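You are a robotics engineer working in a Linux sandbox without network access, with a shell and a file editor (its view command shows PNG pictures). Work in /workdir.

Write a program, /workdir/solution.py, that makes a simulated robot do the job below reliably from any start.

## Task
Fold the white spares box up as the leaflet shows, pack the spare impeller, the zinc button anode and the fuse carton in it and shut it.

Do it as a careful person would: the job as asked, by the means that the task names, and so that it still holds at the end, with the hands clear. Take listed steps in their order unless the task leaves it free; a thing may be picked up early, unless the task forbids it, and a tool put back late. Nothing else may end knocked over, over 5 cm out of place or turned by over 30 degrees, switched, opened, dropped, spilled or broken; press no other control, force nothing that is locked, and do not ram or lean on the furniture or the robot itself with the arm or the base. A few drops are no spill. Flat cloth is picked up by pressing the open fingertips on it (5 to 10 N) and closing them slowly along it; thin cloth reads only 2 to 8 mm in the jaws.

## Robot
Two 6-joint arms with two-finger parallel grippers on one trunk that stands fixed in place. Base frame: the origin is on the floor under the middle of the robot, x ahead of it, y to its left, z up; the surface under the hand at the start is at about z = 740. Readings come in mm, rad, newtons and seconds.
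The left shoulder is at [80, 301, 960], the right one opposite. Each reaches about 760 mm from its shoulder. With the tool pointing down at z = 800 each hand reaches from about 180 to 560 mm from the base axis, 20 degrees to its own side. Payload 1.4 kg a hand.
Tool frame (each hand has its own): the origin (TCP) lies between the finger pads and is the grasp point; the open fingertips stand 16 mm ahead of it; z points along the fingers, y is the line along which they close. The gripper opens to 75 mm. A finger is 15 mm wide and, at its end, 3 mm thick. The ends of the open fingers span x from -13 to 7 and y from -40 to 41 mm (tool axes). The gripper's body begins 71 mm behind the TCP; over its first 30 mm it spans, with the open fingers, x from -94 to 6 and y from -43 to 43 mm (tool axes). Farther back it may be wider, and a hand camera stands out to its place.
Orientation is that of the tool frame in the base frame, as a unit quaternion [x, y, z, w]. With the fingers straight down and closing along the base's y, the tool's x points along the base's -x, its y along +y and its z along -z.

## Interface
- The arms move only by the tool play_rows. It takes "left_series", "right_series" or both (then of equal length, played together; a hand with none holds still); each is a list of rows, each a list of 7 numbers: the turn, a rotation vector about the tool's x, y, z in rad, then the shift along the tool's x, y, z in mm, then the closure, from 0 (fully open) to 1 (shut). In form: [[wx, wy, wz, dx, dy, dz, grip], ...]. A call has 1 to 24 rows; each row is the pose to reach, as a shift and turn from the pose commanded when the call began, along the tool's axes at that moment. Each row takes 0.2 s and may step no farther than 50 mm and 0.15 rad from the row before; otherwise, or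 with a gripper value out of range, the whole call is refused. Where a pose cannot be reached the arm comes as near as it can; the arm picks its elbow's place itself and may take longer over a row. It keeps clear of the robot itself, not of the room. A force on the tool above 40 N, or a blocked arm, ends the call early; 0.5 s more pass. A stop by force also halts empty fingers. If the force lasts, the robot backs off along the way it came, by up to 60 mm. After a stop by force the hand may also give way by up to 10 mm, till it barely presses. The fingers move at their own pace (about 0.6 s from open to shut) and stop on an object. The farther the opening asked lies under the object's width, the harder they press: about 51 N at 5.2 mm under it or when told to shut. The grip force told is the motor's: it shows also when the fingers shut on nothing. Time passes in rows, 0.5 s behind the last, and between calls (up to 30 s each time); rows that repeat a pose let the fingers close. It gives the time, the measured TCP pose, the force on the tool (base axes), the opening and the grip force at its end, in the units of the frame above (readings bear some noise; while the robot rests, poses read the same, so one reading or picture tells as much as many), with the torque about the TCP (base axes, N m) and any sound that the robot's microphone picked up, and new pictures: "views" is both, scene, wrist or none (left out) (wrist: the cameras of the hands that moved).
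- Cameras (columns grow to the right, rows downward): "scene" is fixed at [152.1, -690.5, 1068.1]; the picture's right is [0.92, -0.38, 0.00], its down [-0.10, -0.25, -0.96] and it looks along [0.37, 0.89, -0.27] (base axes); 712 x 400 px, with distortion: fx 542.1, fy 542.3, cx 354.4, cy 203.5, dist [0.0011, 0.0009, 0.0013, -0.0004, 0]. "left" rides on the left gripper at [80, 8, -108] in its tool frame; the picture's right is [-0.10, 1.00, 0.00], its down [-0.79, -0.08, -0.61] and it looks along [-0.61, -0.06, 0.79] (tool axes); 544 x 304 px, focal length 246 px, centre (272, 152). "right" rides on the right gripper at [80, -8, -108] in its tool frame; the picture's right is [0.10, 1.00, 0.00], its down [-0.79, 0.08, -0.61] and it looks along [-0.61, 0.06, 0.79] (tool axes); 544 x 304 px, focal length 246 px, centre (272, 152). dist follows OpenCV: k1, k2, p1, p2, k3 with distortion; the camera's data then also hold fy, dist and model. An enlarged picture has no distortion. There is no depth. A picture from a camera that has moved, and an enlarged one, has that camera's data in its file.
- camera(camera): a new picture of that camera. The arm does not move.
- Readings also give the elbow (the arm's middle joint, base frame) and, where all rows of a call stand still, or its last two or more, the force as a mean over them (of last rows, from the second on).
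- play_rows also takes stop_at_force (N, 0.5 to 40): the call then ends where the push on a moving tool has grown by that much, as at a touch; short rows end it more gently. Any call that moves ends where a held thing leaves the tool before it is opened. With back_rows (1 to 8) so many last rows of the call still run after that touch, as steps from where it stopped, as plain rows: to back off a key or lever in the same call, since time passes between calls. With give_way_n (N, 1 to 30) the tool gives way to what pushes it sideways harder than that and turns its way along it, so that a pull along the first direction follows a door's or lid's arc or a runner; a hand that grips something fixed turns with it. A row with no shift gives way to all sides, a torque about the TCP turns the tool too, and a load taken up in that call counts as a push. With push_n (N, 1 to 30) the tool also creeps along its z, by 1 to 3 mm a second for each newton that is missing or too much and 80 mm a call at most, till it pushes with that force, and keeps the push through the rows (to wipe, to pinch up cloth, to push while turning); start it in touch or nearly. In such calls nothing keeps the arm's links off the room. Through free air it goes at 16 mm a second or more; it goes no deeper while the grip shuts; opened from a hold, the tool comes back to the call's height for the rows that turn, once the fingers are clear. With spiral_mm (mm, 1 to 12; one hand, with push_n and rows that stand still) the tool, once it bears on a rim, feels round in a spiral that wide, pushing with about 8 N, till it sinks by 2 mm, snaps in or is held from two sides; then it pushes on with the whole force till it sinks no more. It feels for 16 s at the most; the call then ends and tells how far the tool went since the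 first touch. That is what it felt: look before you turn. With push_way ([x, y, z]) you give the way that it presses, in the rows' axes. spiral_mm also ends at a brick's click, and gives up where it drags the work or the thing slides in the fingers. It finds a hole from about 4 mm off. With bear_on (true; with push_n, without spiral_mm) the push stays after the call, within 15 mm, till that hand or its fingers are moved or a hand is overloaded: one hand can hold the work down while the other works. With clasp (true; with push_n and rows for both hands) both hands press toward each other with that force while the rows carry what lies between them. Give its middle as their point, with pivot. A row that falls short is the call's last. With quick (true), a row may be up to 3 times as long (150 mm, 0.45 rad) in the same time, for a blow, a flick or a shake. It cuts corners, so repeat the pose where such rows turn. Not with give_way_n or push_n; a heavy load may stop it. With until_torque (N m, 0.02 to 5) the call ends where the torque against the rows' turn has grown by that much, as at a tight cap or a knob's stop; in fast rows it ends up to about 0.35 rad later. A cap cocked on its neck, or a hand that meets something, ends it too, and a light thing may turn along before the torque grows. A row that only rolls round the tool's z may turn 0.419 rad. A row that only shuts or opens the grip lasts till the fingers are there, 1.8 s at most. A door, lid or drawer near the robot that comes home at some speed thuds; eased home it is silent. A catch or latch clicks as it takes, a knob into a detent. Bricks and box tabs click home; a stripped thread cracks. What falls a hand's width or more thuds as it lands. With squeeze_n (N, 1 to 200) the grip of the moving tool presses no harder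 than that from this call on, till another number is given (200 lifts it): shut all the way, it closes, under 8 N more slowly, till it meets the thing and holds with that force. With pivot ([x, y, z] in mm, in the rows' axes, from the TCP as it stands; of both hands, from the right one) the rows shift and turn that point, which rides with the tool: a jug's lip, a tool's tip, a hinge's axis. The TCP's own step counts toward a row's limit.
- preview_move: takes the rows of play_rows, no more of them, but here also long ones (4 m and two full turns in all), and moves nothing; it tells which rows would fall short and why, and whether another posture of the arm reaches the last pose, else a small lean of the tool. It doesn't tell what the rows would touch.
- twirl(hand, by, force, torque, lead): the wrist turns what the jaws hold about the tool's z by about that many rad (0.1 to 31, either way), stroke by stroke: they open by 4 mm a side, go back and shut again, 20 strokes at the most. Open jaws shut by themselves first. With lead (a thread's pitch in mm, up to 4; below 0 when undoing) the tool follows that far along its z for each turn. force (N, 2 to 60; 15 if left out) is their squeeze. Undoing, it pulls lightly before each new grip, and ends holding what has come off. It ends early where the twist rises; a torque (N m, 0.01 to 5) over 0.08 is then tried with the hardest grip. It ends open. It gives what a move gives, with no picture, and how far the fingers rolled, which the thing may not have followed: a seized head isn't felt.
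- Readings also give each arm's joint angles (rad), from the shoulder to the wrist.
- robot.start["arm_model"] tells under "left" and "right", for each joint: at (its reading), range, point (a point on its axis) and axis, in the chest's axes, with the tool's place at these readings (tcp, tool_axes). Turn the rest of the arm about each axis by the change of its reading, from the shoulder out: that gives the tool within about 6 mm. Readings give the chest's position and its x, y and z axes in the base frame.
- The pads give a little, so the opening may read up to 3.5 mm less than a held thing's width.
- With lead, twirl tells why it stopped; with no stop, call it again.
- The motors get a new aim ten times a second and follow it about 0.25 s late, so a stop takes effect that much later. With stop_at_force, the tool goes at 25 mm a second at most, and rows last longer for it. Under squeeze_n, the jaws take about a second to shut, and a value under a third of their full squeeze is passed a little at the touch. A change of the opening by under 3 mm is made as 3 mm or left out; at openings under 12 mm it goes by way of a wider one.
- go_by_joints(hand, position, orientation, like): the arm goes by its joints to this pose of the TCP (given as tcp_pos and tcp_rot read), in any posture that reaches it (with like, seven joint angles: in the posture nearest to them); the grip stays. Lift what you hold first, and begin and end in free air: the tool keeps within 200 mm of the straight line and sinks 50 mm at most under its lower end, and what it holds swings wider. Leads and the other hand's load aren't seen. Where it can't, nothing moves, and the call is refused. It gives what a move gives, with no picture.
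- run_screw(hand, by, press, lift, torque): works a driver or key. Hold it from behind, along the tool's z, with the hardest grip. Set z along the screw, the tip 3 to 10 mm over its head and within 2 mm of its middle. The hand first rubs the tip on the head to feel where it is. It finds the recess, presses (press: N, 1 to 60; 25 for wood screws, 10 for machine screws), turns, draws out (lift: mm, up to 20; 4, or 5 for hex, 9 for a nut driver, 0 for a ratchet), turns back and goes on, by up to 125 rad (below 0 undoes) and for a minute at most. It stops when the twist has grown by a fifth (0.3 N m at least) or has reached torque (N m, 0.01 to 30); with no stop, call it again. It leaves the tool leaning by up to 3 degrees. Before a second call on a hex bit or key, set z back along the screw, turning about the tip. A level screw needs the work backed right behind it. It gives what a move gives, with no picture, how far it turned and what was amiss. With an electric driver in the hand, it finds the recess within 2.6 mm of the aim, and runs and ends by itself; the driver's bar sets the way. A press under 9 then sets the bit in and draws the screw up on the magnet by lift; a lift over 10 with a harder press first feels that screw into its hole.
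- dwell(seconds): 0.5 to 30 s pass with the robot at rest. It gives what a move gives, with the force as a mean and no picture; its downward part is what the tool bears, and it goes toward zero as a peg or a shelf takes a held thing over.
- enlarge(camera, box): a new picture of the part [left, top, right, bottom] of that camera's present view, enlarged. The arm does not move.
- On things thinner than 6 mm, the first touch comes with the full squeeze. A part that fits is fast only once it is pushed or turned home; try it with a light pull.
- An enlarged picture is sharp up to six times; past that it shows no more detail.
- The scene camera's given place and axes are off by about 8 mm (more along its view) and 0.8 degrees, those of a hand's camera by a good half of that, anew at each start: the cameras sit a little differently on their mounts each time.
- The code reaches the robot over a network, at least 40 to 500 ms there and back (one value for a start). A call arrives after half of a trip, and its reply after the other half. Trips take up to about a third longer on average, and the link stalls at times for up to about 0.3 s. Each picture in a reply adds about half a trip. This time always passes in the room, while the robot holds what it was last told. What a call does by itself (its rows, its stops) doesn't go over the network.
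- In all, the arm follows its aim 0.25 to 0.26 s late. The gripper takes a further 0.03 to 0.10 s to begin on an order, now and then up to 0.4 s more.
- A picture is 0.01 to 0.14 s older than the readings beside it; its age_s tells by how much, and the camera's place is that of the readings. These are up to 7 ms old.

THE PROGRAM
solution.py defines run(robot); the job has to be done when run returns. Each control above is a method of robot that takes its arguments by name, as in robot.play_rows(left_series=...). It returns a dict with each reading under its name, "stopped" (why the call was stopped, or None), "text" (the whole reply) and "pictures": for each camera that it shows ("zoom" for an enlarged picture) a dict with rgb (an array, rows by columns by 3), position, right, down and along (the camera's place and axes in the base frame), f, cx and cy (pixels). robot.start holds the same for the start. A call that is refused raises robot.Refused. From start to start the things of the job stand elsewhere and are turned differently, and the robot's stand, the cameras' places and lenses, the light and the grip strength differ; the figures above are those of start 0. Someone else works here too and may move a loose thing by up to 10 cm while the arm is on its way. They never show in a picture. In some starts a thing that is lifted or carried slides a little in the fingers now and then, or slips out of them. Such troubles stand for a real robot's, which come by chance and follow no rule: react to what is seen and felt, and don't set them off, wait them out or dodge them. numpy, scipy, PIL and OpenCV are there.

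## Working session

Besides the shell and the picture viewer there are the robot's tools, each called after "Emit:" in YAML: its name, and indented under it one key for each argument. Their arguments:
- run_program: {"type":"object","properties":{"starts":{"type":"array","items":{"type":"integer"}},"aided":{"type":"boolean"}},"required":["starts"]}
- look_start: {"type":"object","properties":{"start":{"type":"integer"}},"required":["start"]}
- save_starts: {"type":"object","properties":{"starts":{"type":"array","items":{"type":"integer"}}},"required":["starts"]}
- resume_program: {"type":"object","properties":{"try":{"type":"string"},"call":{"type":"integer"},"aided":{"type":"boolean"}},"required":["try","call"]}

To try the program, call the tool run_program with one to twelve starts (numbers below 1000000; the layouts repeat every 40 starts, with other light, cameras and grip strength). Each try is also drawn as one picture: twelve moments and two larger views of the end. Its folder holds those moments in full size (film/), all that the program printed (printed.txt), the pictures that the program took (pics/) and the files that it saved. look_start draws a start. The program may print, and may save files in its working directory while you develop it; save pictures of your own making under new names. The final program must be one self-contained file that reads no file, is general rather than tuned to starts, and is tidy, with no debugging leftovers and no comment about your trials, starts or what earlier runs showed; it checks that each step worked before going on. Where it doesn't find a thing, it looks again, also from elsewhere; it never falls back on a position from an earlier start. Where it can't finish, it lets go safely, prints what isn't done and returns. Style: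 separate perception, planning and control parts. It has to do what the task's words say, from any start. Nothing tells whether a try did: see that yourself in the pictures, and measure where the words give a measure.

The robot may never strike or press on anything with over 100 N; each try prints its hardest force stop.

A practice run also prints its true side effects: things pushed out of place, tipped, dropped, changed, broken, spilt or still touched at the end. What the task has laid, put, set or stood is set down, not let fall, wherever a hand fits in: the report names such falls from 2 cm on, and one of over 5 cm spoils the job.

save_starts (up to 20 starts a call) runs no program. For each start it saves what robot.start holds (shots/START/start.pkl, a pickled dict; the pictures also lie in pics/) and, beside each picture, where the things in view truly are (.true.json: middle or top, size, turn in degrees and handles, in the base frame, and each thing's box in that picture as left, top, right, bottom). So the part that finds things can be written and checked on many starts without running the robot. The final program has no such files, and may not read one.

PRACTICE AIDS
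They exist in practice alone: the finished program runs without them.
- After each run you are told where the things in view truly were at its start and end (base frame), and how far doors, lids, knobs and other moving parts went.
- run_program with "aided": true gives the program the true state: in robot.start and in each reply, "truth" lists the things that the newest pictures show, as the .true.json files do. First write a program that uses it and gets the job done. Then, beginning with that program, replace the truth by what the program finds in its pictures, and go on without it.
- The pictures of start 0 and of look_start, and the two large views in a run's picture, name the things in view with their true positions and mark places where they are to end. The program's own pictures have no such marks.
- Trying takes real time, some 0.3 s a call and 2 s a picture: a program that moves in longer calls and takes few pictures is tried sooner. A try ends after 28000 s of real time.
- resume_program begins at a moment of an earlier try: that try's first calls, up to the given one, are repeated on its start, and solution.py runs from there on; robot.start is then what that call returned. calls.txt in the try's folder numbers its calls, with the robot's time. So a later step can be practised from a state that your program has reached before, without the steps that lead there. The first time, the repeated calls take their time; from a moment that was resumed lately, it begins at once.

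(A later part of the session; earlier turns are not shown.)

```bash
cd /workdir && cat src/e_planb.py
```

```text
# ----- The strokes of each step ----------------------------------------------

SHUT, OPEN = 1.0, 0.0
NO_PUSH = np.zeros(3)
SIDEWAYS, ALL_WAYS = (1, 1, 0), (1, 1, 1)
KEEP = 0.6  # the part of its deepest fold that a crease keeps once it has been held
HOLD_TIME = 14.0
BENT_EAR = 18.0  # an ear that is bent more than this keeps its side from folding
ONE_PLY, DOUBLE_WALL = (1.0, 9.0), (5.5, 15.0)  # what the jaws read on them


def closure(width):
    return float(np.clip(1 - width / OPENING, 0, 1))


class Aim:
    """What a hand is to do: its true pose, the force its tip exerts, and its closure."""

    def __init__(self, T, push=NO_PUSH, grip=None):
        self.T, self.push, self.grip = T, np.asarray(push, float), grip


def as_aim(aim):
    return aim if isinstance(aim, Aim) else Aim(aim)


# ways: {hand: aims}; step: mm a row; free: a way through free air; reads: what the jaws must read afterwards;
# hold: seconds to wait then; insist: push on along these axes till the hands have got there, and keep that up.
Stroke = collections.namedtuple("Stroke", "ways step free squeeze reads hold insist", defaults=(30.0, False, None, None, 0.0, None))


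class Script:
    """The strokes of one step for a hand, and the angles at which they leave the creases if all goes well, or if not."""

    def __init__(self, hand, result=(), mishap=()):
        self.hand, self.result, self.mishap, self.strokes = hand, dict(result), dict(mishap), []

    def reach(self, T, grip, by=25.0):
        self.strokes.append(Stroke({self.hand: [Aim(backed(T, by), grip=grip)]}, free=True))
        if by:
            self.move([T], 15)

    def move(self, aims, step=30.0, helper=None, **options):
        ways = {hand: list(map(as_aim, way)) for hand, way in ((self.hand, aims), (opposite(self.hand), helper)) if way}
        self.strokes.append(Stroke(ways, step, **options))

    def pinch(self, T, squeeze, before=()):
        self.move([*before, Aim(T, grip=closure(13)), T, Aim(T, grip=SHUT), T, T, T], 12, squeeze=squeeze, reads=ONE_PLY)

    def poses(self):
        """Every (hand, pose, opening) that the script names."""
        grips = dict.fromkeys(HANDS, SHUT)
        for stroke in self.strokes:
            for hand, aims in stroke.ways.items():
                for aim in aims:
                    grips[hand] = grips[hand] if aim.grip is None else aim.grip
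                    yield hand, aim.T, OPENING * (1 - grips[hand])


def hold_floor(box, hand, v, lean, force):
    """Shut fingertips press the card down, so far from the middle toward the hand's own end."""
    own = 1 if hand == box.front_hand else -1
    T = placed(box.tilt(own * box.v, 0, lean * own), (6, 0, 16), box.spot(0, own * v, CARD))
    script = Script(hand)
    script.reach(shifted(T, 8 * Z), SHUT)
    script.move([T, Aim(T, -force * Z)], 5)
    return script


def raise_side(box, sign, force=4.0):
    """Lift the flat front ear by the friction of a pad on its edge, take hold of it and swing the side up."""
    side, ear = "side" + ends(sign), "front ear" + ends(sign)
    out, v, width, top = sign * box.place[:3, 0], box.v, 40.0, 140.0
    inward = -20 if sign == box.far else 20
    first = box.tilt(-box.u, inward, 8)
    pad = (6 * np.sign(-first[2, 0]), width / 2 * np.sign(first[:, 1] @ v), 16)

    def at_edge(r, angle, lean):
        hinge = carry(box.place, (sign * 124, -EAR_HINGE, 0))
        return placed(box.tilt(-box.u, inward, lean), pad, hinge + r * (cosd(angle) * v + sind(angle) * Z))

    def held(angle, bend, torque=0.0, least=-13.0):
        prefer = unit(-Z + np.tan(np.radians(np.interp(angle, [0, 90], [20, 12]))) * out - 0.3 * v)
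        normal = box.panel(ear, **{side: angle, ear: max(bend, least)})[:3, 2]
        z = unit(prefer - normal * (prefer @ normal))
        point = carry(box.panel(ear, **{side: angle, ear: bend}), (sign * 128, -119, CARD / 2))
        arm = point - carry(box.place, (sign * HALF_X, 0, CARD / 2))
        arm -= v * (arm @ v)
        return Aim(placed(axes(z, box.far * np.cross(normal, z)), (0, 0, 6), point), torque * turn(sign * v, -10) @ np.cross(sign * v, arm) / (arm @ arm))

    script, start = Script(box.front_hand, {side: 77.0, ear: 0.0}, {ear: 35.0}), at_edge(EAR + 9, 0, 8)
    begin, bent = box.angles[side], box.angles[ear]
    if bent > BENT_EAR:
        T = held(begin, bent, least=50).T
        script.reach(backed(T, 35), closure(width))
        script.pinch(held(begin, 60).T, 20, [T])
    else:
        script.reach(shifted(start, 10 * Z), closure(width))
        script.move([shifted(start, 3 * Z), Aim(start, -2 * Z), Aim(at_edge(EAR, 0, 8), -2 * Z - v),
                     Aim(at_edge(EAR - 2, 0, 8), -2 * Z - force * v)], 5)
        script.move([Aim(at_edge(EAR - 3, k, 8 - k / 2), -force * (cosd(k) * v + sind(k) * Z)
                         + min(0.05 * k, 1) * (cosd(k) * Z - sind(k) * v)) for k in range(4, 33, 4)], 4)
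        script.move([at_edge(EAR, 32, -8), at_edge(EAR + 14, 28, 0), at_edge(EAR + 14, 10, 25)], 8)
        script.move([shifted(at_edge(r, 0, 30), 1.5 * Z) for r in (EAR + 12, EAR - 5)]
                    + [at_edge(r, k, 30) for r, k in ((52, 5), (50, 15), (47, 28), (43, 45), (40, 60))], 5)
        script.pinch(held(0, 60).T, 20)
    script.move([held(k, 60, np.interp(k, [0, 20, 50], [0, 260, 380])) for k in range(10, 81, 10) if k > min(begin, 75)], 8, reads=ONE_PLY)
    script.move([held(85, k, 130) for k in (45, 30, 15, 0, -5)], 8)
    script.move([held(k, np.interp(k, [110, 155], [-3, -25]), 180) for k in np.linspace(95, top, 5)], 8, reads=ONE_PLY, hold=HOLD_TIME)
    T = held(87, 0).T
    script.move([held(k, np.interp(k, [110, 155], [0, -25])) for k in (128, 115, 100)] + [T, Aim(T, grip=closure(26)), T, backed(T, 45)], 12)
    return script


def press_side(box, sign, top=153.0):
    """Bend a raised side far inward with a fingertip, so that it stays upright when let go."""
    side, out, rot = "side" + ends(sign), sign * box.place[:3, 0], box.tilt(box.v, 0, 25)

    def pressing(angle, torque=0.0, radius=42.0):
        beyond = (WALL if angle < 90 else radius) * cosd(angle) + 4.5 * sind(angle)
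        point = box.spot(0, 40, CARD / 2 + radius * sind(angle) - CARD / 2 * cosd(angle)) + (HALF_X + beyond) * out
        inward = cosd(max(angle, 90)) * Z - sind(max(angle, 90)) * out
        return Aim(placed(rot, (6, 0, 16), point), torque / radius * unit(inward - 0.2 * Z * (angle > 115)))

    script, begin = Script(box.front_hand, {side: 88.0, "front ear" + ends(sign): -12.0, "back ear" + ends(sign): -12.0}), box.angles[side]
    script.reach(shifted(pressing(begin).T, 14 * out), SHUT)
    script.move([pressing(k, np.interp(k, [begin, 130, 136, 148], [0, 190, 220, 380])) for k in np.linspace(begin, top, 11)], 8, hold=HOLD_TIME)
    script.move([pressing(k) for k in np.linspace(top - 8, 85, 5)] + [shifted(pressing(85).T, 10 * out + k * Z) for k in (0, 30)], 10)
    return script


def fold_ear(box, end, sign, width=34.0, top=146.0):
    """Take an ear of a standing side from above and roll it in."""
    side, ear, along = "side" + ends(sign), f"{end} ear{ends(sign)}", -1 if end == "front" else 1

    def held(angle):
        P = box.panel(ear, **{side: 89, ear: max(angle, 0 if sign == box.far else 25)})
        point = carry(box.panel(ear, **{side: 89, ear: angle}), (sign * 140, along * (EAR_HINGE + 43), CARD / 2))
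        return placed(axes(-sign * P[:3, 0], P[:3, 1] * along * sign * box.far) @ turn(Y, -10 * (sign == box.far)), (0, 0, 6), point)

    script, begin, rest = Script(box.front_hand if end == "front" else box.lid_hand, {ear: KEEP * top}), box.angles[ear], KEEP * top
    script.reach(backed(held(begin), 35), closure(width))
    script.pinch(held(max(begin, 30)), 25, [held(begin)])
    script.move([held(k) for k in np.linspace(max(begin, 30), top, 12)[1:]], 10, reads=ONE_PLY, hold=HOLD_TIME)
    T = held(rest)
    script.move([held(k) for k in np.linspace(top, rest, 6)[1:]] + [Aim(T, grip=closure(20)), T, backed(T, 40)], 10)
    return script


def on_arc(box, end, radius, angle, lean, width=40.0, outer=True):
    """The pose with the outer or inner fingertip on an arc about the front (1) or back (-1) wall's crease."""
    rot = box.tilt(-box.u, 0, lean * end)
    tip = (0, (width / 2 if outer else -width / 2 - 3) * np.sign(rot[:, 1] @ box.v) * end, 16)
    return placed(rot, tip, box.spot(0, end * (HALF_Y + radius * cosd(angle)), radius * sind(angle)))


def raise_front(box, force=7.0):
    """Lift the flat front end by the friction of a pad on its edge, and crease the front wall."""
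    length, v = WALL + WALL_TOP + INNER, box.v

    def lifted(k):
        T = on_arc(box, 1, length - np.interp(k, [0, 24, 40], [3, 5, 6]), k, np.interp(k, [0, 12, 24, 40], [8, 3, 3, 12]))
        return Aim(T, min(force, 270 / (length * sind(k))) * (0.15 * Z - v))

    script, start = Script(box.front_hand, {"front": 38.0}), on_arc(box, 1, length + 9, 0, 8)
    script.reach(shifted(start, 10 * Z), closure(40))
    script.move([shifted(start, 3 * Z), Aim(start, -2 * Z), Aim(on_arc(box, 1, length, 0, 8), -2 * Z - v),
                 Aim(on_arc(box, 1, length - 2, 0, 8), -2 * Z - force * v)], 5)
    script.move([lifted(k) for k in np.arange(3, 40, 3)], 5)
    script.move([Aim(on_arc(box, 1, *k), -2 * v) for k in ((100, 45, 18), (95, 55, 20), (92, 65, 20), (92, 75, 20), (92, 86, 20))], 6)
    script.move([on_arc(box, 1, 95, k, 20) for k in (75, 60, 45)] + [shifted(on_arc(box, 1, 95, 42, 20), 50 * Z)], 10)
    return script


def astride(box, inner, outer, z, lean=0.0, down=0.0, inward=0.0):
    """The fingers astride the front wall, with their pads at these places along v."""
    rot = box.tilt(-box.u, 0, lean)
    tip = (0, (inner - outer) / 2 * np.sign(rot[:, 1] @ box.v), 16)
    return Aim(placed(rot, tip, box.spot(0, inner, z)), -down * Z - inward * box.v, closure(outer - inner))


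def roll_over(box):
    """Stand the front wall up, and with the inner finger roll the wall top and the inner wall over, into the box."""
    def behind(angle, width=OPENING, lean=45, down=0.0):
        return Aim(on_arc(box, 1, 46, angle, lean, width), -down * Z - 2 * box.v, closure(width))

    script, begin = Script(box.front_hand, {"front": 89.0, "top": 96.0, "inner": 62.0}), box.angles["front"]
    parts = [((55, 115, 97, 20, 2, 2.5), (42, 102, 86, 15, 4, 2), (34, 94, 73, 10, 5.5, 1), (31, 88, 63, 5, 6), (31, 86, 55, 5, 7)),
             ((31, 84, 48, 5, 8), (33, 82, 40, 5, 8), (37, 80, 32, 5, 6)), ((40, 79, 22, 3, 4), (42, 79, 10, 0, 1), (50, 79, 10))]
    if box.angles["top"] + box.angles["inner"] < 45:
        rise = [on_arc(box, 1, r, k, 25, 60, False) for r, k in ((150, begin + 4), (130, begin - 11), (100, begin - 5), (100, 55), (102, 75))]
        script.reach(rise[0], closure(60))
        script.move(rise[1:] + [astride(box, 72, 132, 102, 25, 0, 2)], 10, squeeze=40)
    else:
        script.reach(behind(max(begin - 12, 6)).T, OPEN, 45)
        script.move([behind(k) for k in np.linspace(begin, 87, 5)], 8, squeeze=40)
        script.move([behind(87, *k) for k in ((62, 45, 1), (55, 35, 3), (52, 25, 5), (51, 15, 6)) for _ in range(2)], 5)
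        del parts[0]
    for part in parts:
        script.move([astride(box, *k) for k in part for _ in range(2)], 5)
    return script


def straddle_wall(box):
    script = Script(box.front_hand)
    script.reach(astride(box, 40, 86, 10).T, closure(46), 65)
    return script


def squeeze_wall(box):
    """Squeeze the double wall at its foot, so that the inner wall's tabs come over their slots."""
    script, T = Script(box.front_hand, {"front": 90.0, "top": 80.0, "inner": 99.0}), astride(box, 66, 78, 9).T
    script.move([Aim(T, -2 * Z)] * 2 + [Aim(T, grip=SHUT)] * 6, squeeze=200, reads=DOUBLE_WALL, hold=6)
    script.move([Aim(T, grip=closure(26))] * 4)
    return script


def push_inner_wall(box):
    """One finger pushes the inner wall's foot outward and down."""
    script = Script(box.front_hand, {"front": 90.0, "top": 80.0, "inner": 99.0})
    script.move([astride(box, 60, 92, 12)] + [astride(box, 68, 100, 12, inward=-f) for f in (5, 11, 16, 16, 16)], 5)
    script.move([astride(box, 68, 100, 6, inward=-15)] * 3 + [astride(box, 68, 100, 6), astride(box, 62, 82, 9)], 5)
    return script


def press_wall_top(box):
    script = Script(box.front_hand, {"front": 90.0, "top": 90.0, "inner": 89.0})
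    T = placed(box.tilt(box.v), TIP, box.spot(0, 70, 57))
    script.reach(shifted(T, 10 * Z), SHUT)
    script.move([Aim(T, -f * Z) for f in (3, 8, 14, 20, 26) for _ in range(2)], 5, hold=3)
    script.move([T, shifted(T, 40 * Z)], 10)
    return script


def front_grip(box, tipped=0.0):
    """The pose that has the front wall between the pads, with the tray tipped forward by so much."""
    T = placed(box.tilt(-box.u), TIP, box.spot(0, 73.2, 22))
    return about(box.spot(0, 78, 0), turn(np.cross(Z, box.v), tipped)) @ T


def hold_front(box):
    script, T = Script(box.front_hand), front_grip(box)
    script.reach(T, closure(32), 55)
    script.move([Aim(T, grip=SHUT), T, T, T, Aim(T, -8 * Z)], squeeze=200, reads=DOUBLE_WALL)
    return script


def raise_lid(box):
    """Tip the tray so that a finger gets under the lid's end, take hold of it and crease the back wall."""
    def held(back, lid):
        P = box.panel("lid", back=back, lid=lid)
        return placed(axes(-P[:3, 1], -box.u), TIP, carry(P, (0, HALF_Y + WALL + LID - 18, CARD / 2)))

    def under(radius, angle):
        return on_arc(box, -1, radius, angle, 45, 70)

    script = Script(box.lid_hand, {"back": 39.0, "lid": 5.0, "flap": -4.0})
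    script.reach(under(285, 3), closure(70))
    script.move([], 5, [Aim(front_grip(box, k), -4 * Z) for k in (3, 6)])
    script.move([under(260, 2.5), under(222, 3)], 10)
    script.move([], 5, [Aim(front_grip(box, k), -8 * Z) for k in (3, -1)])
    script.move([under(*k) for k in ((220, 10), (216, 20), (210, 30), (205, 38), (178, 39))], 12)
    script.pinch(held(33, 12), 200)
    script.move([held(k, np.interp(k, [33, 60], [12, 0])) for k in np.linspace(40, 94, 9)], 12, reads=ONE_PLY, hold=HOLD_TIME)
    T = held(41, 20)
    script.move([held(*k) for k in ((80, 8), (70, 22), (58, 38), (50, 52), (48, 52), (44, 35))]
                + [T, Aim(T, grip=closure(30)), T, backed(T, 85)], 20)
    return script


def fold_wing(box, sign, top=152.0):
    wing, rest = "wing" + ends(sign), 0.59 * top
    slant, least = (5, 0) if sign == box.far else (15, 22)

    def held(angle):
        P = box.panel(wing, **{wing: max(angle, least)})
        rot = axes(-cosd(slant) * P[:3, 1] - sind(slant) * sign * P[:3, 0], -sign * P[:3, 0])
        return placed(rot, (0, 0, 6), carry(box.panel(wing, **{wing: angle}), (sign * (WING_HINGE + 36), 241, CARD / 2)))

    script, begin = Script(box.lid_hand, {wing: rest}), box.angles[wing]
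    script.reach(backed(held(begin), 25), closure(34), 15)
    script.pinch(held(max(begin, least)), 200, [held(begin)])
    script.move([held(k) for k in np.linspace(max(begin, least), top, 13)[1:]], 10, reads=ONE_PLY, hold=HOLD_TIME)
    T = held(rest)
    script.move([held(k) for k in np.linspace(top, rest, 6)[1:]] + [Aim(T, grip=closure(22)), T, backed(T, 45)], 10)
    return script


def fold_flap(box, top=125.0, slant=22.0):
    """Roll the flap over; the lid is lowered meanwhile to keep the wrist within its range."""
    back, lid, begin, rest = box.angles["back"], box.angles["lid"], box.angles["flap"], 0.59 * top

    def held(angle, rise=None):
        rise = np.interp(angle, [0, 40, 80, 100, 115, 130], [1, 0.96, 0.8, 0.64, 0.5, 0.4]) if rise is None else rise
        P = box.panel("flap", back=back * rise, lid=lid * rise, flap=angle)
        rot = axes(-cosd(slant) * P[:3, 1] + sind(slant) * box.u, -box.u)
        return placed(rot, (0, 0, 6), carry(P, (0, HALF_Y + WALL + LID + 26, CARD / 2)))

    script, T = Script(box.lid_hand, {"flap": rest, "back": 24.0, "lid": 15.0}), held(begin, 1)
    script.reach(backed(T, 25), closure(34), 15)
    script.pinch(T, 200, [T])
    script.move([held(k) for k in np.linspace(begin, top, 13)[1:]], 10, reads=ONE_PLY, hold=HOLD_TIME)
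    T = held(rest, 0.9)
    script.move([held(k) for k in np.linspace(top, rest, 6)[1:-1]] + [T, Aim(T, grip=closure(26)), T, backed(T, 45)], 10)
    return script


def on_lid(box, back, lid, s, force=0.0, ahead=0.0, off=0.0, width=OPENING):
    """The front one of the fingertips on the outside of the lid, so far from its crease."""
    P, rot = box.panel("lid", back=back, lid=lid), box.tilt(-box.u, 0, -min(48, 190 - back - lid))
    tip = (0, (width / 2 + 1.5) * np.sign(rot[:, 1] @ box.v), 16)
    return Aim(placed(rot, tip, carry(P, (0, HALF_Y + WALL + s, -off))), force * P[:3, 2] + ahead * box.v, closure(width))


def from_front(box, point, lean=32.0):
    """The pose with the back of the shut fingertips at this point, from the front."""
    rot = box.tilt(-box.u, 0, lean)
    return placed(rot, (0, -3 * np.sign(rot[:, 1] @ box.v), 16), point)


def on_flap(box, lid, flap, r, force=0.0, off=0.0):
    """Shut fingertips on the outside of the flap, so far from its crease."""
    P = box.panel("flap", back=90, lid=lid, flap=flap)
    return Aim(from_front(box, carry(P, (0, HALF_Y + WALL + LID + r, -off))), force * P[:3, 2], SHUT)


def stop_in_front(box):
    """Fingertips on the table before the front wall keep the box from sliding."""
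    script, T = Script(box.front_hand), from_front(box, box.spot(0, 81, 4), 40)
    script.reach(shifted(T, 10 * box.v + 8 * Z), SHUT)
    script.move([shifted(T, 2 * Z), Aim(T, -6 * Z)], 4)
    return script


def crease_lid(box):
    """Shut fingertips bring the lid over and keep it there for a while, so that it stands upright afterwards."""
    def pushing(back, lid, force=0.0, off=0.0):
        return on_lid(box, back, lid, 122, force, off=off, width=0)

    script, begin = Script(box.lid_hand, {"back": 50.0, "lid": 36.0}), np.array([box.angles["back"], box.angles["lid"]])
    upright = np.array([90, max(begin[1] + 4, 20)])
    script.reach(pushing(*begin, off=14).T, SHUT)
    script.move([pushing(*k) for k in np.linspace((*begin, 0), (*upright, 1.5), 6)[1:]], 10)
    script.move([pushing(*k) for k in np.linspace((*upright, 1.5), (90, 68, 2.5), 6)[1:]], 8, hold=HOLD_TIME)
    script.move([pushing(*k) for k in ((88, 52, 1), (70, 44), (50, 36), (50, 36, 0, 16))] + [backed(on_lid(box, 50, 36, 62, off=16).T, 25)], 12)
    return script


def over_hinge(box, lid, force, ahead=0.0):
    """The open fingers astride the lid's crease: one presses the lid, the other holds the back wall; ahead is their push together."""
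    s = (OPENING + 1.5) * cosd(100 - lid) / cosd(90 - lid) - 1.5
    return on_lid(box, 90, lid, s, force, max(0.0, ahead - force * cosd(lid)))


def straddle_lid(box):
    script, begin = Script(box.lid_hand, {"back": 90.0, "lid": 62.0}), (box.angles["back"], box.angles["lid"])
    script.reach(on_lid(box, *begin, 62, off=16).T, OPEN)
    script.move([on_lid(box, *k) for k in np.linspace((*begin, 62, 0, 0), (90, 52, 62, 1.5, 1), 6)], 6)
    script.move([over_hinge(box, 57, 1.8, 2), over_hinge(box, 62, 2.2, 2)], 5)
    return script


def leave_stop(box):
    script, T = Script(box.front_hand), from_front(box, box.spot(0, 81, 4), 40)
    script.move([T, shifted(T, 25 * box.v + 15 * Z), shifted(on_flap(box, 62, 66, 32, off=10).T, 15 * box.v)], 10)
    return script


def tuck_flap(box, more=0.0):
    """One hand bends the flap in, while the other lowers the lid till the flap is behind the inner wall."""
    script = Script(box.front_hand, {"back": 90.0, "lid": 79.0, "flap": 100.0})
    script.move([on_flap(box, 62, 76, 30, off=6)], 6, [over_hinge(box, 62, 2.2, 2)], insist=ALL_WAYS)
    for lid, flap, r, on_the_flap, on_the_lid, insist in (
            (62, 88, 30, 1.5, 1.5, None), (62, 102, 30, 2.5, 2.1, None), (62, 116, 30, 3.3, 3.6, ALL_WAYS), (67, 116, 30, 3.3, 4.2, ALL_WAYS),
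            (73, 114, 30, 3.3, 4.8, None), (79, 109, 26, 3.3, 5.2, None)):
        force = on_the_flap + more * (flap > 105)
        script.move([on_flap(box, lid, flap, r, force)] * 2, 4, [over_hinge(box, lid, on_the_lid, max(2, force))], insist=insist)
    return script


def press_lid(box, force):
    """Shut fingertips on the front of the level lid."""
    return Aim(placed(box.tilt(-box.u, 0, 25), TIP, box.spot(0, 48, WALL + CARD)), -force * Z, SHUT)


def onto_lid(box):
    """The hand that has tucked the flap in comes up onto the lid."""
    script, T = Script(box.front_hand, {"back": 89.0, "lid": 86.0, "flap": 90.0}), on_flap(box, 79, 100, 22).T
    out = shifted(backed(T, 15), 8 * box.v)
    script.move([T, out, shifted(out, 25 * Z), shifted(press_lid(box, 0).T, 30 * Z), shifted(press_lid(box, 0).T, 10 * Z)], 6,
                [over_hinge(box, k, 5, 2) for k in (80, 83, 85)])
    return script
```

```bash
cd /workdir && cat src/f_control.py && cat dev/h.py
```

```text
# =============================================================================
# Control
# =============================================================================

DRAG = np.radians([0.2, 0.45, 0.35, 0.3, 0.3, 0.3])  # how far friction leaves each joint behind
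FIRM = 30.0  # N, as the motors read it


class Arms:
    """Moves the hands to true poses, and keeps track of what the motors were told."""

    def __init__(self, robot):
        self.robot, self.reply = robot, robot.start
        self.model = {h: ArmModel(h, robot.start) for h in HANDS}
        self.told = {h: self.joints(h) for h in HANDS}
        self.wanted = {h: self.joints(h) for h in HANDS}
        self.push = {h: NO_PUSH for h in HANDS}
        self.grip = {h: closure(self.width(h)) for h in HANDS}
        self.trim = {h: np.zeros(6) for h in HANDS}
        self.lead = {h: np.zeros(6) for h in HANDS}
        self.scene_pose, self.clicks, self.adrift, self.carried = None, 0, set(), None

    def joints(self, hand):
        return joints_read(hand, self.reply)

    def width(self, hand):
        return self.reply[hand + "_grip_width"]

    def at(self, hand):
        """The true pose of the tool."""
        return self.model[hand].tool(self.joints(hand))

    def goal(self, hand):
        """The true pose that the tool is to have."""
        return self.model[hand].tool(self.wanted[hand])

    def hands(self):
        return {hand: (self.at(hand), self.width(hand)) for hand in HANDS}

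    def felt(self, hand):
        """The force that the fingertip exerts, from how far the soft joints have given way."""
        give = self.told[hand] - self.trim[hand] - self.joints(hand)
        spring = tip_jacobian(hand, self.joints(hand)).T / STIFFNESS[:, None]
        return np.linalg.lstsq(spring / DRAG[:, None], give / DRAG, rcond=None)[0]

    def orders(self, hand, rows):
        """Rows of [joints, push, closure, motor angles, lead], allowing for the joints' give and friction."""
        lead, before = self.lead[hand], self.wanted[hand]
        out = [(before, self.push[hand], self.grip[hand], self.told[hand], lead)]
        for q, push, grip in rows:
            lead, before = np.clip(lead + 4 * (q - before), -DRAG, DRAG), q
            give = tip_jacobian(hand, q).T @ push / STIFFNESS if push.any() else 0.0
            out.append((q, push, grip, np.clip(q + self.trim[hand] + lead + give, JOINT_LOW + 0.004, JOINT_HIGH - 0.004), lead))
        return out

    def in_steps(self, series):
        """The orders for the hands, with rows put in wherever a step would be too long."""
        length = max(map(len, series.values()))
        orders = {h: self.orders(h, rows + rows[-1:] * (length - len(rows))) for h, rows in series.items()}
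        out = {h: [] for h in orders}
        for i in range(length):
            for count in range(1, 200):
                parts = {h: [[a + (b - a) * k / count for a, b in zip(*rows[i:i + 2])] for k in range(count + 1)]
                         for h, rows in orders.items()}
                poses = [[forward(h, row[3]) for row in part] for h, part in parts.items()]
                if all(d < 40 and a < 7 for way in poses for d, a in map(gap, way, way[1:])):
                    break
            for hand, part in parts.items():
                out[hand] += [(*row[:2], orders[hand][i + 1][2], *row[3:]) for row in part[1:]]
        return out

    def send(self, orders, options):
        """Play the rows of one call; returns how many of them were played."""
        arguments = {}
        for hand, rows in orders.items():
            back = inverse(forward(hand, self.told[hand]))
            steps = [(back @ forward(hand, row[3]), row[2]) for row in rows]
            arguments[hand + "_series"] = [[*map(float, spin_of(D[:3, :3])), *map(float, D[:3, 3]), float(grip)] for D, grip in steps]
        self.reply = self.robot.play_rows(**arguments, **options)
        text = self.reply["text"]
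        self.clicks += sum(line.count("click") for line in text.split("\n") if line.startswith("heard"))
        short = {hand: (float(far), np.degrees(float(angle))) for hand, far, angle in
                 re.findall(r"(\w+) hand out of reach.*?short by ([\d.]+) mm and ([\d.]+) rad", text)}
        done = min([len(rows), *map(int, re.findall(r"(?:stopped in |\()row (\d+)", text))])
        for hand, rows in orders.items():
            told = ([self.told[hand]] + [row[3] for row in rows])[max(done - 1, 0)]
            self.wanted[hand], self.push[hand], self.grip[hand], self.told[hand], self.lead[hand] = rows[max(done - 1, 0)]
            if hand in short:
                step = np.array(gap(forward(hand, told), forward(hand, self.told[hand])))
                missing = min(1.0, np.dot(short[hand], (1, 4)) / (step @ (1, 4) + 1e-6)) * (self.told[hand] - told)
                self.told[hand], self.wanted[hand] = self.told[hand] - missing, self.wanted[hand] - missing
                self.adrift.add(hand)
        if any(far > 8 or angle > 4 for far, angle in short.values()) and not self.reply["stopped"]:
            raise Hitch(f"the {' and '.join(short)} arm cannot get there")
        return done

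    def take_up(self, hand):
        """Go on from where the hand has truly got to."""
        self.told[hand] = self.wanted[hand] = self.joints(hand)
        self.push[hand], self.lead[hand] = NO_PUSH, np.zeros(6)
        self.adrift.add(hand)

    def anchor(self, hand):
        """Name the pose of a hand in free air afresh, after the robot has changed it by itself."""
        T = forward(hand, self.told[hand])
        try:
            self.reply = self.robot.go_by_joints(hand=hand, position=T[:3, 3].tolist(), like=list(self.reply[hand + "_joint angles"]),
                                                 orientation=Rotation.from_matrix(T[:3, :3]).as_quat().tolist())
            self.adrift.discard(hand)
        except self.robot.Refused:
            pass

    def play(self, series, **options):
        """Play {hand: [(joints, push, closure)]}."""
        orders = self.in_steps(series)
        length = len(next(iter(orders.values())))
        size = -(-length // -(-length // 24))
        done = self.send({h: rows[:size] for h, rows in orders.items()}, options)
        if self.reply["stopped"]:
            self.after_stop(self.reply["stopped"], series)
            done = min(done, length - 1)
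        if done < length:
            self.play({h: [row[:3] for row in rows[done:]] for h, rows in orders.items()}, **options)

    def after_stop(self, reason, moving):
        """A stop slackens both arms. If it was harmless, let the hand that holds the work press again, if need be less."""
        holders = {h: (self.wanted[h], self.push[h] * (0.85 if f"({h} hand)" in reason else 1), self.grip[h])
                   for h in HANDS if h not in moving and self.push[h].any()}
        for hand in HANDS:
            self.take_up(hand)
        let_card_go = "left the tool" in reason and not self.carried
        if not let_card_go and not any(f"({h} hand)" in reason and -push[2] > 11 for h, (_, push, _) in holders.items()):
            raise Hitch(reason)
        for hand, hold in holders.items():
            self.press_again(hand, *hold)

    def press_again(self, hand, q, push, grip):
        try:
            self.play({hand: [(q, s * push, grip) for s in (0, 0.3, 0.6, 0.85, 1, 1)]})
        except Hitch:
            if np.linalg.norm(push) < 14:
                raise
            self.press_again(hand, q, 0.85 * push, grip)

    def line(self, hand, aims, step):
        """Rows along straight lines through the aims (plain poses mean no push)."""
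        here, push, grip, rows = self.goal(hand), self.push[hand], self.grip[hand], []
        for aim in map(as_aim, aims):
            grip = grip if aim.grip is None else aim.grip
            distance, angle = gap(here, aim.T)
            change = np.linalg.norm(aim.push - push)
            count = int(max(1, np.ceil(distance / step + change / 3), np.ceil(angle / min(6.0, 2 + step / 2) + change / 3)))
            for s in np.arange(1, count + 1) / count:
                rows.append((self.model[hand].joints_for(blend(here, aim.T, s))[0], push + s * (aim.push - push), grip))
            here, push = aim.T, aim.push
        return rows

    def move(self, ways, step=30.0, **options):
        self.play({h: self.line(h, w, step) for h, w in ways.items()}, **options)

    def swing(self, hand, route, grip, still=3):
        """Go through a list of joint angles, straight in the joints, and come to rest."""
        self.play({hand: [(q, NO_PUSH, grip) for q in route + route[-1:] * still]})
        if hand in self.adrift:
            self.anchor(hand)

    def ease(self, hand):
        """Lessen a lasting push, if it reads near the force at which the robot stops."""
        over = np.linalg.norm(self.reply[hand + "_wrist_force"]) - FIRM
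        if over > 1 and self.push[hand].any():
            self.play({hand: [(self.wanted[hand], self.push[hand] * max(0.5, 1 - over / FIRM), self.grip[hand])] * 2})

    def wait(self, seconds):
        self.reply = self.robot.dwell(seconds=seconds)

    def settle(self, *hands, within=1.0, tries=3):
        """Trim the orders until the tools in free air truly are where they should be."""
        for _ in range(tries):
            off = [h for h in hands if gap(self.at(h), self.goal(h))[0] > within]
            if not off:
                return
            for hand in off:
                self.trim[hand] = np.clip(self.trim[hand] + 0.9 * (self.wanted[hand] - self.joints(hand)), -0.03, 0.03)
            self.play({h: [(self.wanted[h], self.push[h], self.grip[h])] * 2 for h in off})

    def catch_up(self, hands, along):
        """Push harder along these axes while the work holds the hands back."""
        for _ in range(4):
            lags = {hand: (self.goal(hand) - self.at(hand))[:3, 3] * along for hand in hands}
            if max(map(np.linalg.norm, lags.values())) < 2.5:
                return
            self.move({hand: [Aim(self.goal(hand), self.push[hand] + np.clip(0.2 * lag, -2, 2))] * 3 for hand, lag in lags.items()})

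    def picture(self, camera):
        """A new picture, with the robot itself masked."""
        picture = Picture(self.robot.camera(camera=camera)["pictures"][camera], camera)
        if camera != "scene":
            picture.joints = solve_arm(camera, picture.pose @ inverse(self.model[camera].mount))[0]
        self.situate(picture)
        picture.hidden = picture.covered(robot_hulls(self.hands(), camera), 4)
        return picture

    def situate(self, picture):
        """Give a picture the true pose of its camera, as well as that is known now."""
        if picture.camera == "scene":
            picture.pose = picture.pose if self.scene_pose is None else self.scene_pose
        else:
            model = self.model[picture.camera]
            picture.pose = model.tool(picture.joints) @ model.camera_mount()




# ---------------- development harness ----------------
import pickle, os, sys, time, types, traceback, gzip
np.set_printoptions(precision=1, suppress=True, linewidth=220)
TRIES = 2; RESUME = None; UNTIL = None; TRUST = False
_LOG = open('log.txt', 'w')
def log(*a): print(*a, file=_LOG, flush=True)
_m = types.ModuleType('sol'); sys.modules['sol'] = _m
def _export():
    for k, v in list(globals().items()):
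        if isinstance(v, type) and not v.__module__.startswith(('scipy', 'numpy')): v.__module__ = 'sol'; setattr(_m, k, v)
CENTRES={'':('floor',(0,0)),'right back ear':('back ear+',(123,102.6)),'left back ear':('back ear-',(-123,102.6)),'right lid wing':('wing+',(112.3,204.6)),'left lid wing':('wing-',(-112.3,204.6)),'back wall':('back',(0,103.2)),'right side':('side+',(123.1,0)),'left side':('side-',(-123.1,0)),'lid':('lid',(0,201.3)),'inner wall':('inner',(0,-162.5)),'wall top':('top',(0,-133.1)),'front wall':('front',(0,-103.2)),'lid flap':('flap',(0,294.7)),'right front ear':('front ear+',(123,-102.5)),'left front ear':('front ear-',(-123,-102.5))}
ITEMS={'spare impeller':'impeller','zinc button anode':'anode','fuse carton':'carton'}
def short(k): return k.replace(' ear','E').replace('front','f').replace('back','b').replace('side','s').replace('wing','w').replace('inner','in')
class Truth:
    def __init__(s): s.B=None; s.ang=dict.fromkeys(CREASES,0.0); s.W=np.eye(4); s.items={}; s.fresh=set(); s.tilt=0
    def update(s,L):
        T={t['name'].replace('white spares box','').strip():t for t in L}
        for k,n in ITEMS.items():
            if k in T: s.items[n]=(T[k]['centre'],T[k].get('yaw',0),T[k].get('tilt',0))
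        if '' in T:
            s.tilt=T[''].get('tilt',0)
            s.B=on_table(*T['']['centre'][:2],T['']['yaw'])
        fresh={CENTRES[k][0] for k,t in T.items() if 'now' in t and k in CENTRES}
        for k,t in T.items():
            if 'now' in t and k in CENTRES: s.ang[CENTRES[k][0]]=t['now']
        s.fresh|=fresh
        seen=[(CENTRES[k],t['centre']) for k,t in T.items() if k in CENTRES]
        if len(seen)>2 and s.B is not None:
            free=[n for n in('back','lid','side+','side-','front','top') if n not in fresh]
            x0=np.r_[s.B[:2,3],yaw_of(s.B),[s.ang[n] for n in free]]
            def f(x):
                P=panel_poses(on_table(*x[:3]),{**s.ang,**dict(zip(free,x[3:]))})
                return np.r_[np.concatenate([carry(P[n],[*c,1.5])-q for (n,c),q in seen]),0.05*(x-x0)]
            s.B=on_table(*least_squares(f,x0).x[:3])
class Counted:
    def __init__(s,robot,calls=0): s.inner=robot; s.calls=calls; s.start=robot.start; s.Refused=robot.Refused; s.truth=Truth()
    def __getattr__(s,n):
        f=getattr(s.inner,n)
        def g(**k):
            s.calls+=1; r=f(**k)
            if n=='camera' and r.get('truth'): s.truth.update(r['truth'])
            for l in r.get('text','').split('\n'):
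                if l and not re.match(r' *(clock|left_|right_|chest|left joints|right joints|stops so far)',l) and n not in('camera','enlarge'): log('   TEXT',s.calls,l.replace('hand out of reach, approached as far as the arm can','OOR').replace('the arm would meet','meets').replace('(the readings are from after the stop); the commanded pose is now the measured one','')[:170])
            return r
        return g
def pl(T): return f"({T[0,3]:.0f},{T[1,3]:.0f},{yaw_of(T):.1f})"
def angs(a,keys=None): return ' '.join(f"{short(k)}={v:.0f}" for k,v in a.items() if (abs(v)>2.5 if keys is None else k in keys))
def wrap_method(cls,name):
    def deco(f):
        old=getattr(cls,name); setattr(cls,name,lambda self,*a,**k:f(old,self,*a,**k)); return f
    return deco
LOOKS=[]
_locate_box=locate_box
def locate_box(pictures,place,angles,before,loose):
    st=_locate_box(pictures,place,angles,before,loose); LOOKS.append((list(pictures),place,dict(angles),dict(before),st)); return st
@wrap_method(Job,'set_down')
def _sd(old,j,T,place):
    if LOOKS and len(LOOKS[-1][0])==1: f=LOOKS[-1][4]; log('  glance',j.arms.robot.calls,f"mis {f.misfit():.2f}",np.array(gap(f.shape.place,j.place)))
    old(j,T,place)
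def slim(p):
    q=copy.copy(p); q.classes=None; return q
@wrap_method(Worker,'look')
def _look(old,j,hands,subject=(),doubt=1.0):
    r=j.arms.robot; t=r.truth; t.fresh=set(); LOOKS.clear(); t0=time.process_time()
    try: old(j,hands,subject,doubt)
    finally:
        if LOOKS:
            pics,place,angles,bef,fit=LOOKS[-1]; st=fit.shape; s=f"  look {r.calls} {hands[0][0]}{len(pics)} {pl(st.place)} mis {fit.misfit():.2f} d{Doubt(st,subject,j.loose(),pics).left().max():.1f} {angs(st.angles,subject)} [{time.process_time()-t0:.0f}s]"
            if t.B is not None:
                D=inverse(t.W@t.B)@st.place; s+=f" err({D[0,3]:.1f},{D[1,3]:.1f},{yaw_of(D):.1f}) "+' '.join(f"{short(k)}:{st.angles[k]:.0f}/{t.ang[k]:.0f}" for k in CREASES if k in t.fresh and(abs(st.angles[k]-t.ang[k])>3.5 or k in subject))+(f' tilt{t.tilt}' if t.tilt else '')
            log(s)
            with gzip.open(f'look{r.calls:04d}.pkl.gz','wb',compresslevel=1) as f: pickle.dump(dict(pics=[slim(p) for p in pics],pal=j.palettes,place=place,angles=angles,before=bef,state=(st.place,st.angles),B=None if t.B is None else t.W@t.B,ang=dict(t.ang),fresh=set(t.fresh)),f)
    if TRUST and t.B is not None: j.set_place(t.W@t.B); j.angles.update({k:t.ang[k] for k in t.fresh})
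@wrap_method(Worker,'travel')
def _travel(old,j,hand,q,grip=None):
    old(j,hand,q,grip)
    if j.tight<-1: log('   tight route',hand,round(j.tight),j.arms.robot.calls)
@wrap_method(Worker,'see_spares')
def _see(old,j,p):
    f=old(j,p); t=j.arms.robot.truth
    with gzip.open(f'spare{j.arms.robot.calls:04d}.pkl.gz','wb',compresslevel=1) as g: pickle.dump(dict(pic=slim(p),pal=j.palettes,place=j.place,angles=dict(j.angles),packed=set(j.packed),found=f,spares=dict(j.spares),true={n:(carry(t.W,v[0]),v[1],v[2]) for n,v in t.items.items()}),g)
    log('  spares',j.arms.robot.calls,p.camera[0],*[f"{n}{pl(j.spares[n])}"+(f" err{(j.spares[n][:3,3]-carry(t.W,t.items[n][0]))[:2]}" if n in t.items else '') for n in f]); return f
@wrap_method(Worker,'perform')
def _perform(old,j,script):
    c=j.arms.robot.calls
    try: old(j,script)
    finally: log('  script',getattr(script,'name',''),f"{c}-{j.arms.robot.calls}",f"w{j.arms.width(script.hand):.1f}")
_sinit=Script.__init__
def _named(self,*a,**k): _sinit(self,*a,**k); self.name=sys._getframe(1).f_code.co_name
Script.__init__=_named
_print=print
def print(*a,**k):
    _print(*a,**k)
    if not k: _print('  PRINT',*a,file=_LOG,flush=True)
@wrap_method(Arms,'ease')
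def _ease(old,a,h):
    f=np.array(a.reply[h+'_wrist_force']); old(a,h); log('   hold reads',f,'->',np.array(a.reply[h+'_wrist_force']),'push',a.push[h])
@wrap_method(Job,'grasp')
def _grasp(old,j,name,plan):
    tr=old(j,name,plan); log('  grasp',name,j.arms.robot.calls,tr and (tr.hand,pl(tr.take),round(np.degrees(np.arccos(-tr.take[2,2]))),'->',pl(tr.put),round(j.arms.width(tr.hand),1))); return tr
@wrap_method(Job,'calibrate')
def _cal(old,j,hand,count):
    c=j.arms.robot.calls; p=old(j,hand,count); t=j.arms.robot.truth
    if t.B is not None: t.W=j.place@inverse(t.B)
    log('  calibrate',hand,f"{c}-{j.arms.robot.calls}",pl(j.place),'true',t.B is not None and pl(t.B),'misfit',round(j.calibration.solve(1),2),'tips',j.calibration.fingertips.get(hand) is not None); return p
SENT=[]; PEEK=[]; SPLIT=[0]
def peek(a,tag=''):
    r=a.robot; t=r.truth; t.fresh=set()
    for c in PEEK[0]: r.camera(camera=c)
    log('    peek',r.calls,tag,pl(t.W@t.B),' '.join(f"{short(k)}={t.ang[k]:.1f}" for k in PEEK[1] if k in t.fresh),f'tilt{t.tilt}' if t.tilt else '',*[f"{h[0]}:d{(a.at(h)-a.goal(h))[:3,3].round().astype(int)} r{np.degrees(spin_of((inverse(a.goal(h))@a.at(h))[:3,:3])).round().astype(int)} f{a.felt(h).round().astype(int)} w{a.width(h):.1f} g{a.reply[h+'_gripper_force']:.0f}" for h in PEEK[2]])
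@wrap_method(Arms,'move')
def _move(old,a,ways,*x,**k):
    if PEEK and SPLIT[0] and len(ways)==1:
        (h,w),=ways.items()
        for i in range(0,len(w),SPLIT[0]): old(a,{h:w[i:i+SPLIT[0]]},*x,**k); peek(a)
        return
    old(a,ways,*x,**k)
    if PEEK: peek(a)
@wrap_method(Arms,'send')
def _send(old,a,orders,o):
    try: return old(a,orders,o)
    finally: SENT.append((a.robot.calls,{h:(a.at(h),a.goal(h),a.felt(h),a.width(h),a.push[h],np.array(a.reply[h+'_wrist_force'])) for h in HANDS},list(orders)))
def checkpoint(j,k):
    r=j.arms.robot; reply=j.arms.reply; j.arms.robot=None; j.arms.reply={k:v for k,v in reply.items() if k not in('pictures','truth')}
    try:
        with gzip.open(f'stage{k:02d}.pkl.gz','wb',compresslevel=1) as f: pickle.dump((j,r.calls,r.truth),f)
    finally: j.arms.robot=r; j.arms.reply=reply
def run(robot):
    _export(); first=0
    if RESUME:
        opts=[(f,pickle.load(gzip.open(f))) for f in ['/workdir/runs/%s/stage%02d.pkl.gz'%x for x in RESUME]]
        name,(job,calls,truth)=min(opts,key=lambda o:abs(o[1][0].arms.reply['clock']-robot.start['clock'])+100*np.abs(np.array(o[1][0].arms.reply['left_joint angles'])-robot.start['left_joint angles']).sum())
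        log('resumed',name); job.__dict__.setdefault('packed',set())
        pass; job.arms.robot=Counted(robot,calls); job.arms.robot.truth=truth; job.arms.reply=robot.start; job.__dict__.setdefault('locked',()); job.arms.__dict__.setdefault('carried',None); first=int(name.split('stage')[1][:2])+1
        keep=job.angles; job.angles=dict.fromkeys(CREASES,0.0); job.sites=plan_sites(job,job.models); job.angles=keep
        log('  sites',' | '.join(f"{n} {pl(s.place)}={s.score:.0f}" for n,s in job.sites.items()))
    else: job=Job(Arms(Counted(robot)))
    r=job.arms.robot; what='start'
    try:
        for k,(what,action) in enumerate(job.stages()):
            if k<first: continue
            if UNTIL is not None and k>UNTIL: break
            log(f"STAGE {k} {what} call {r.calls} clock {job.arms.reply['clock']:.0f} {time.strftime('%H:%M:%S')}"); job.persist(action,TRIES)
            if k==0: log('  leaflet',pl(job.leaflet),'table',yaw_of(job.table.place),job.table.low,job.table.high,' | '.join(f"{n} {pl(s.place)}={s.score:.0f}" for n,s in job.sites.items()))
            checkpoint(job,k); log('  saved',k,r.calls)
        else: print('ALL DONE',r.calls); log('ALL DONE',angs(job.angles),'TRUE',angs(r.truth.ang))
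        if UNTIL is None: job.withdraw()
    except Exception as e:
        print('FAILED',what,r.calls,repr(e)[:200]); log('FAILED',what,traceback.format_exc()[-900:])
    pickle.dump(SENT,open('sent.pkl','wb'))
```

```bash
cd /workdir && cat runs/074_start83/log.txt | cut -c1-220; for s in 81 87 88 108 89 96 97 101 102 116 109 83; do echo "== $s"; grep -n "saved 10 " runs/073_start$s/log.txt; done
```

```text
resumed /workdir/runs/073_start83/stage10.pkl.gz
  sites tray (400,-20,6.0)=24 | lid (372,40,6.0)=24 | wing- (456,-180,0.0)=24 | wing+ (456,-180,12.0)=24 | flap (414,-140,-6.0)=24 | shut (400,-120,-6.0)=24
STAGE 11 lock the inner wall call 266 clock 786 12:57:12
  script roll_over 266-273 w29.5
    peek 274 rolled (417,-30,10.8) f=90.4 top=97.9 in=52.1 fE+=90.0 fE-=90.0  r:d[ 0 -1  9] r[0 0 0] f[ 0  0 -3] w29.5 g4
sq 200
    peek 276  (417,-29,10.9) f=89.9 top=70.9 in=109.2 fE+=89.6 fE-=89.6  r:d[ 0 -2  8] r[0 0 0] f[ 1  0 -3] w8.8 g22
    peek 278 waited (417,-29,10.9) f=89.9 top=71.1 in=109.0 fE+=89.6 fE-=89.6  r:d[ 0 -2  8] r[0 0 0] f[ 1  0 -3] w8.8 g22
    peek 280  (417,-29,10.9) f=89.8 top=69.5 in=109.0 fE+=89.6 fE-=89.6  r:d[ 1 -1  7] r[0 0 0] f[ 0  0 -2] w25.8 g0
sq 200
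    peek 282  (417,-30,10.8) f=89.9 top=73.3 in=106.9 fE+=89.6 fE-=89.6  r:d[ 0 -2  0] r[0 0 0] f[0 0 1] w8.4 g56
    peek 284 waited (417,-30,10.8) f=90.0 top=73.4 in=106.9 fE+=89.6 fE-=89.6  r:d[ 0 -2  0] r[0 0 0] f[0 0 1] w8.4 g56
    peek 286  (417,-30,10.8) f=89.6 top=75.8 in=103.2 fE+=89.6 fE-=89.6  r:d[ 0 -2  1] r[0 0 0] f[0 0 1] w26.4 g0
sq 10
    peek 288  (417,-30,10.8) f=89.9 top=77.1 in=103.2 fE+=89.6 fE-=89.6  r:d[ 1 -3  1] r[0 0 0] f[0 0 1] w8.8 g23
    peek 290  (417,-30,10.7) f=89.9 top=77.4 in=103.0 fE+=89.6 fE-=89.6  r:d[ 0 -3  6] r[1 0 0] f[  0   0 -14] w8.8 g22
    peek 292  (417,-30,10.8) f=89.6 top=77.4 in=101.6 fE+=89.6 fE-=89.6  r:d[ 1 -2  6] r[0 0 0] f[ 0  0 -1] w25.9 g0
sq 16
    peek 294  (417,-30,10.8) f=89.7 top=77.9 in=102.5 fE+=89.6 fE-=89.6  r:d[ 2 -2  3] r[0 0 0] f[0 0 0] w8.8 g33
    peek 296  (417,-30,10.8) f=89.8 top=78.1 in=102.3 fE+=89.6 fE-=89.6  r:d[ 2 -3  7] r[ 1 -1  0] f[  0   0 -20] w8.8 g33
    peek 298  (417,-30,10.8) f=89.6 top=78.0 in=101.1 fE+=89.6 fE-=89.6  r:d[ 2 -1  8] r[ 0 -1  0] f[ 0  0 -2] w25.8 g0
sq 25
    peek 300  (417,-30,10.8) f=90.0 top=79.0 in=101.4 fE+=89.6 fE-=89.6  r:d[ 3 -2  5] r[0 0 0] f[0 0 0] w8.8 g28
   TEXT 301 heard: click, click
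    peek 302  (417,-30,10.8) f=90.0 top=79.9 in=100.5 fE+=89.6 fE-=89.6  r:d[ 1 -3  6] r[1 0 0] f[  0   0 -29] w8.8 g28
    peek 304  (417,-30,10.8) f=89.6 top=79.4 in=99.7 fE+=89.6 fE-=89.6  r:d[ 2 -2  7] r[ 1 -1  0] f[ 0  0 -1] w25.9 g0
  saved 11 304
== 81
71:  saved 10 291
== 87
75:  saved 10 288
== 88
75:  saved 10 294
== 108
81:  saved 10 327
== 89
71:  saved 10 279
== 96
78:  saved 10 315
== 97
75:  saved 10 281
== 101
93:  saved 10 373
== 102
92:  saved 10 357
== 116
75:  saved 10 296
== 109
108:  saved 10 390
== 83
68:  saved 10 266
```

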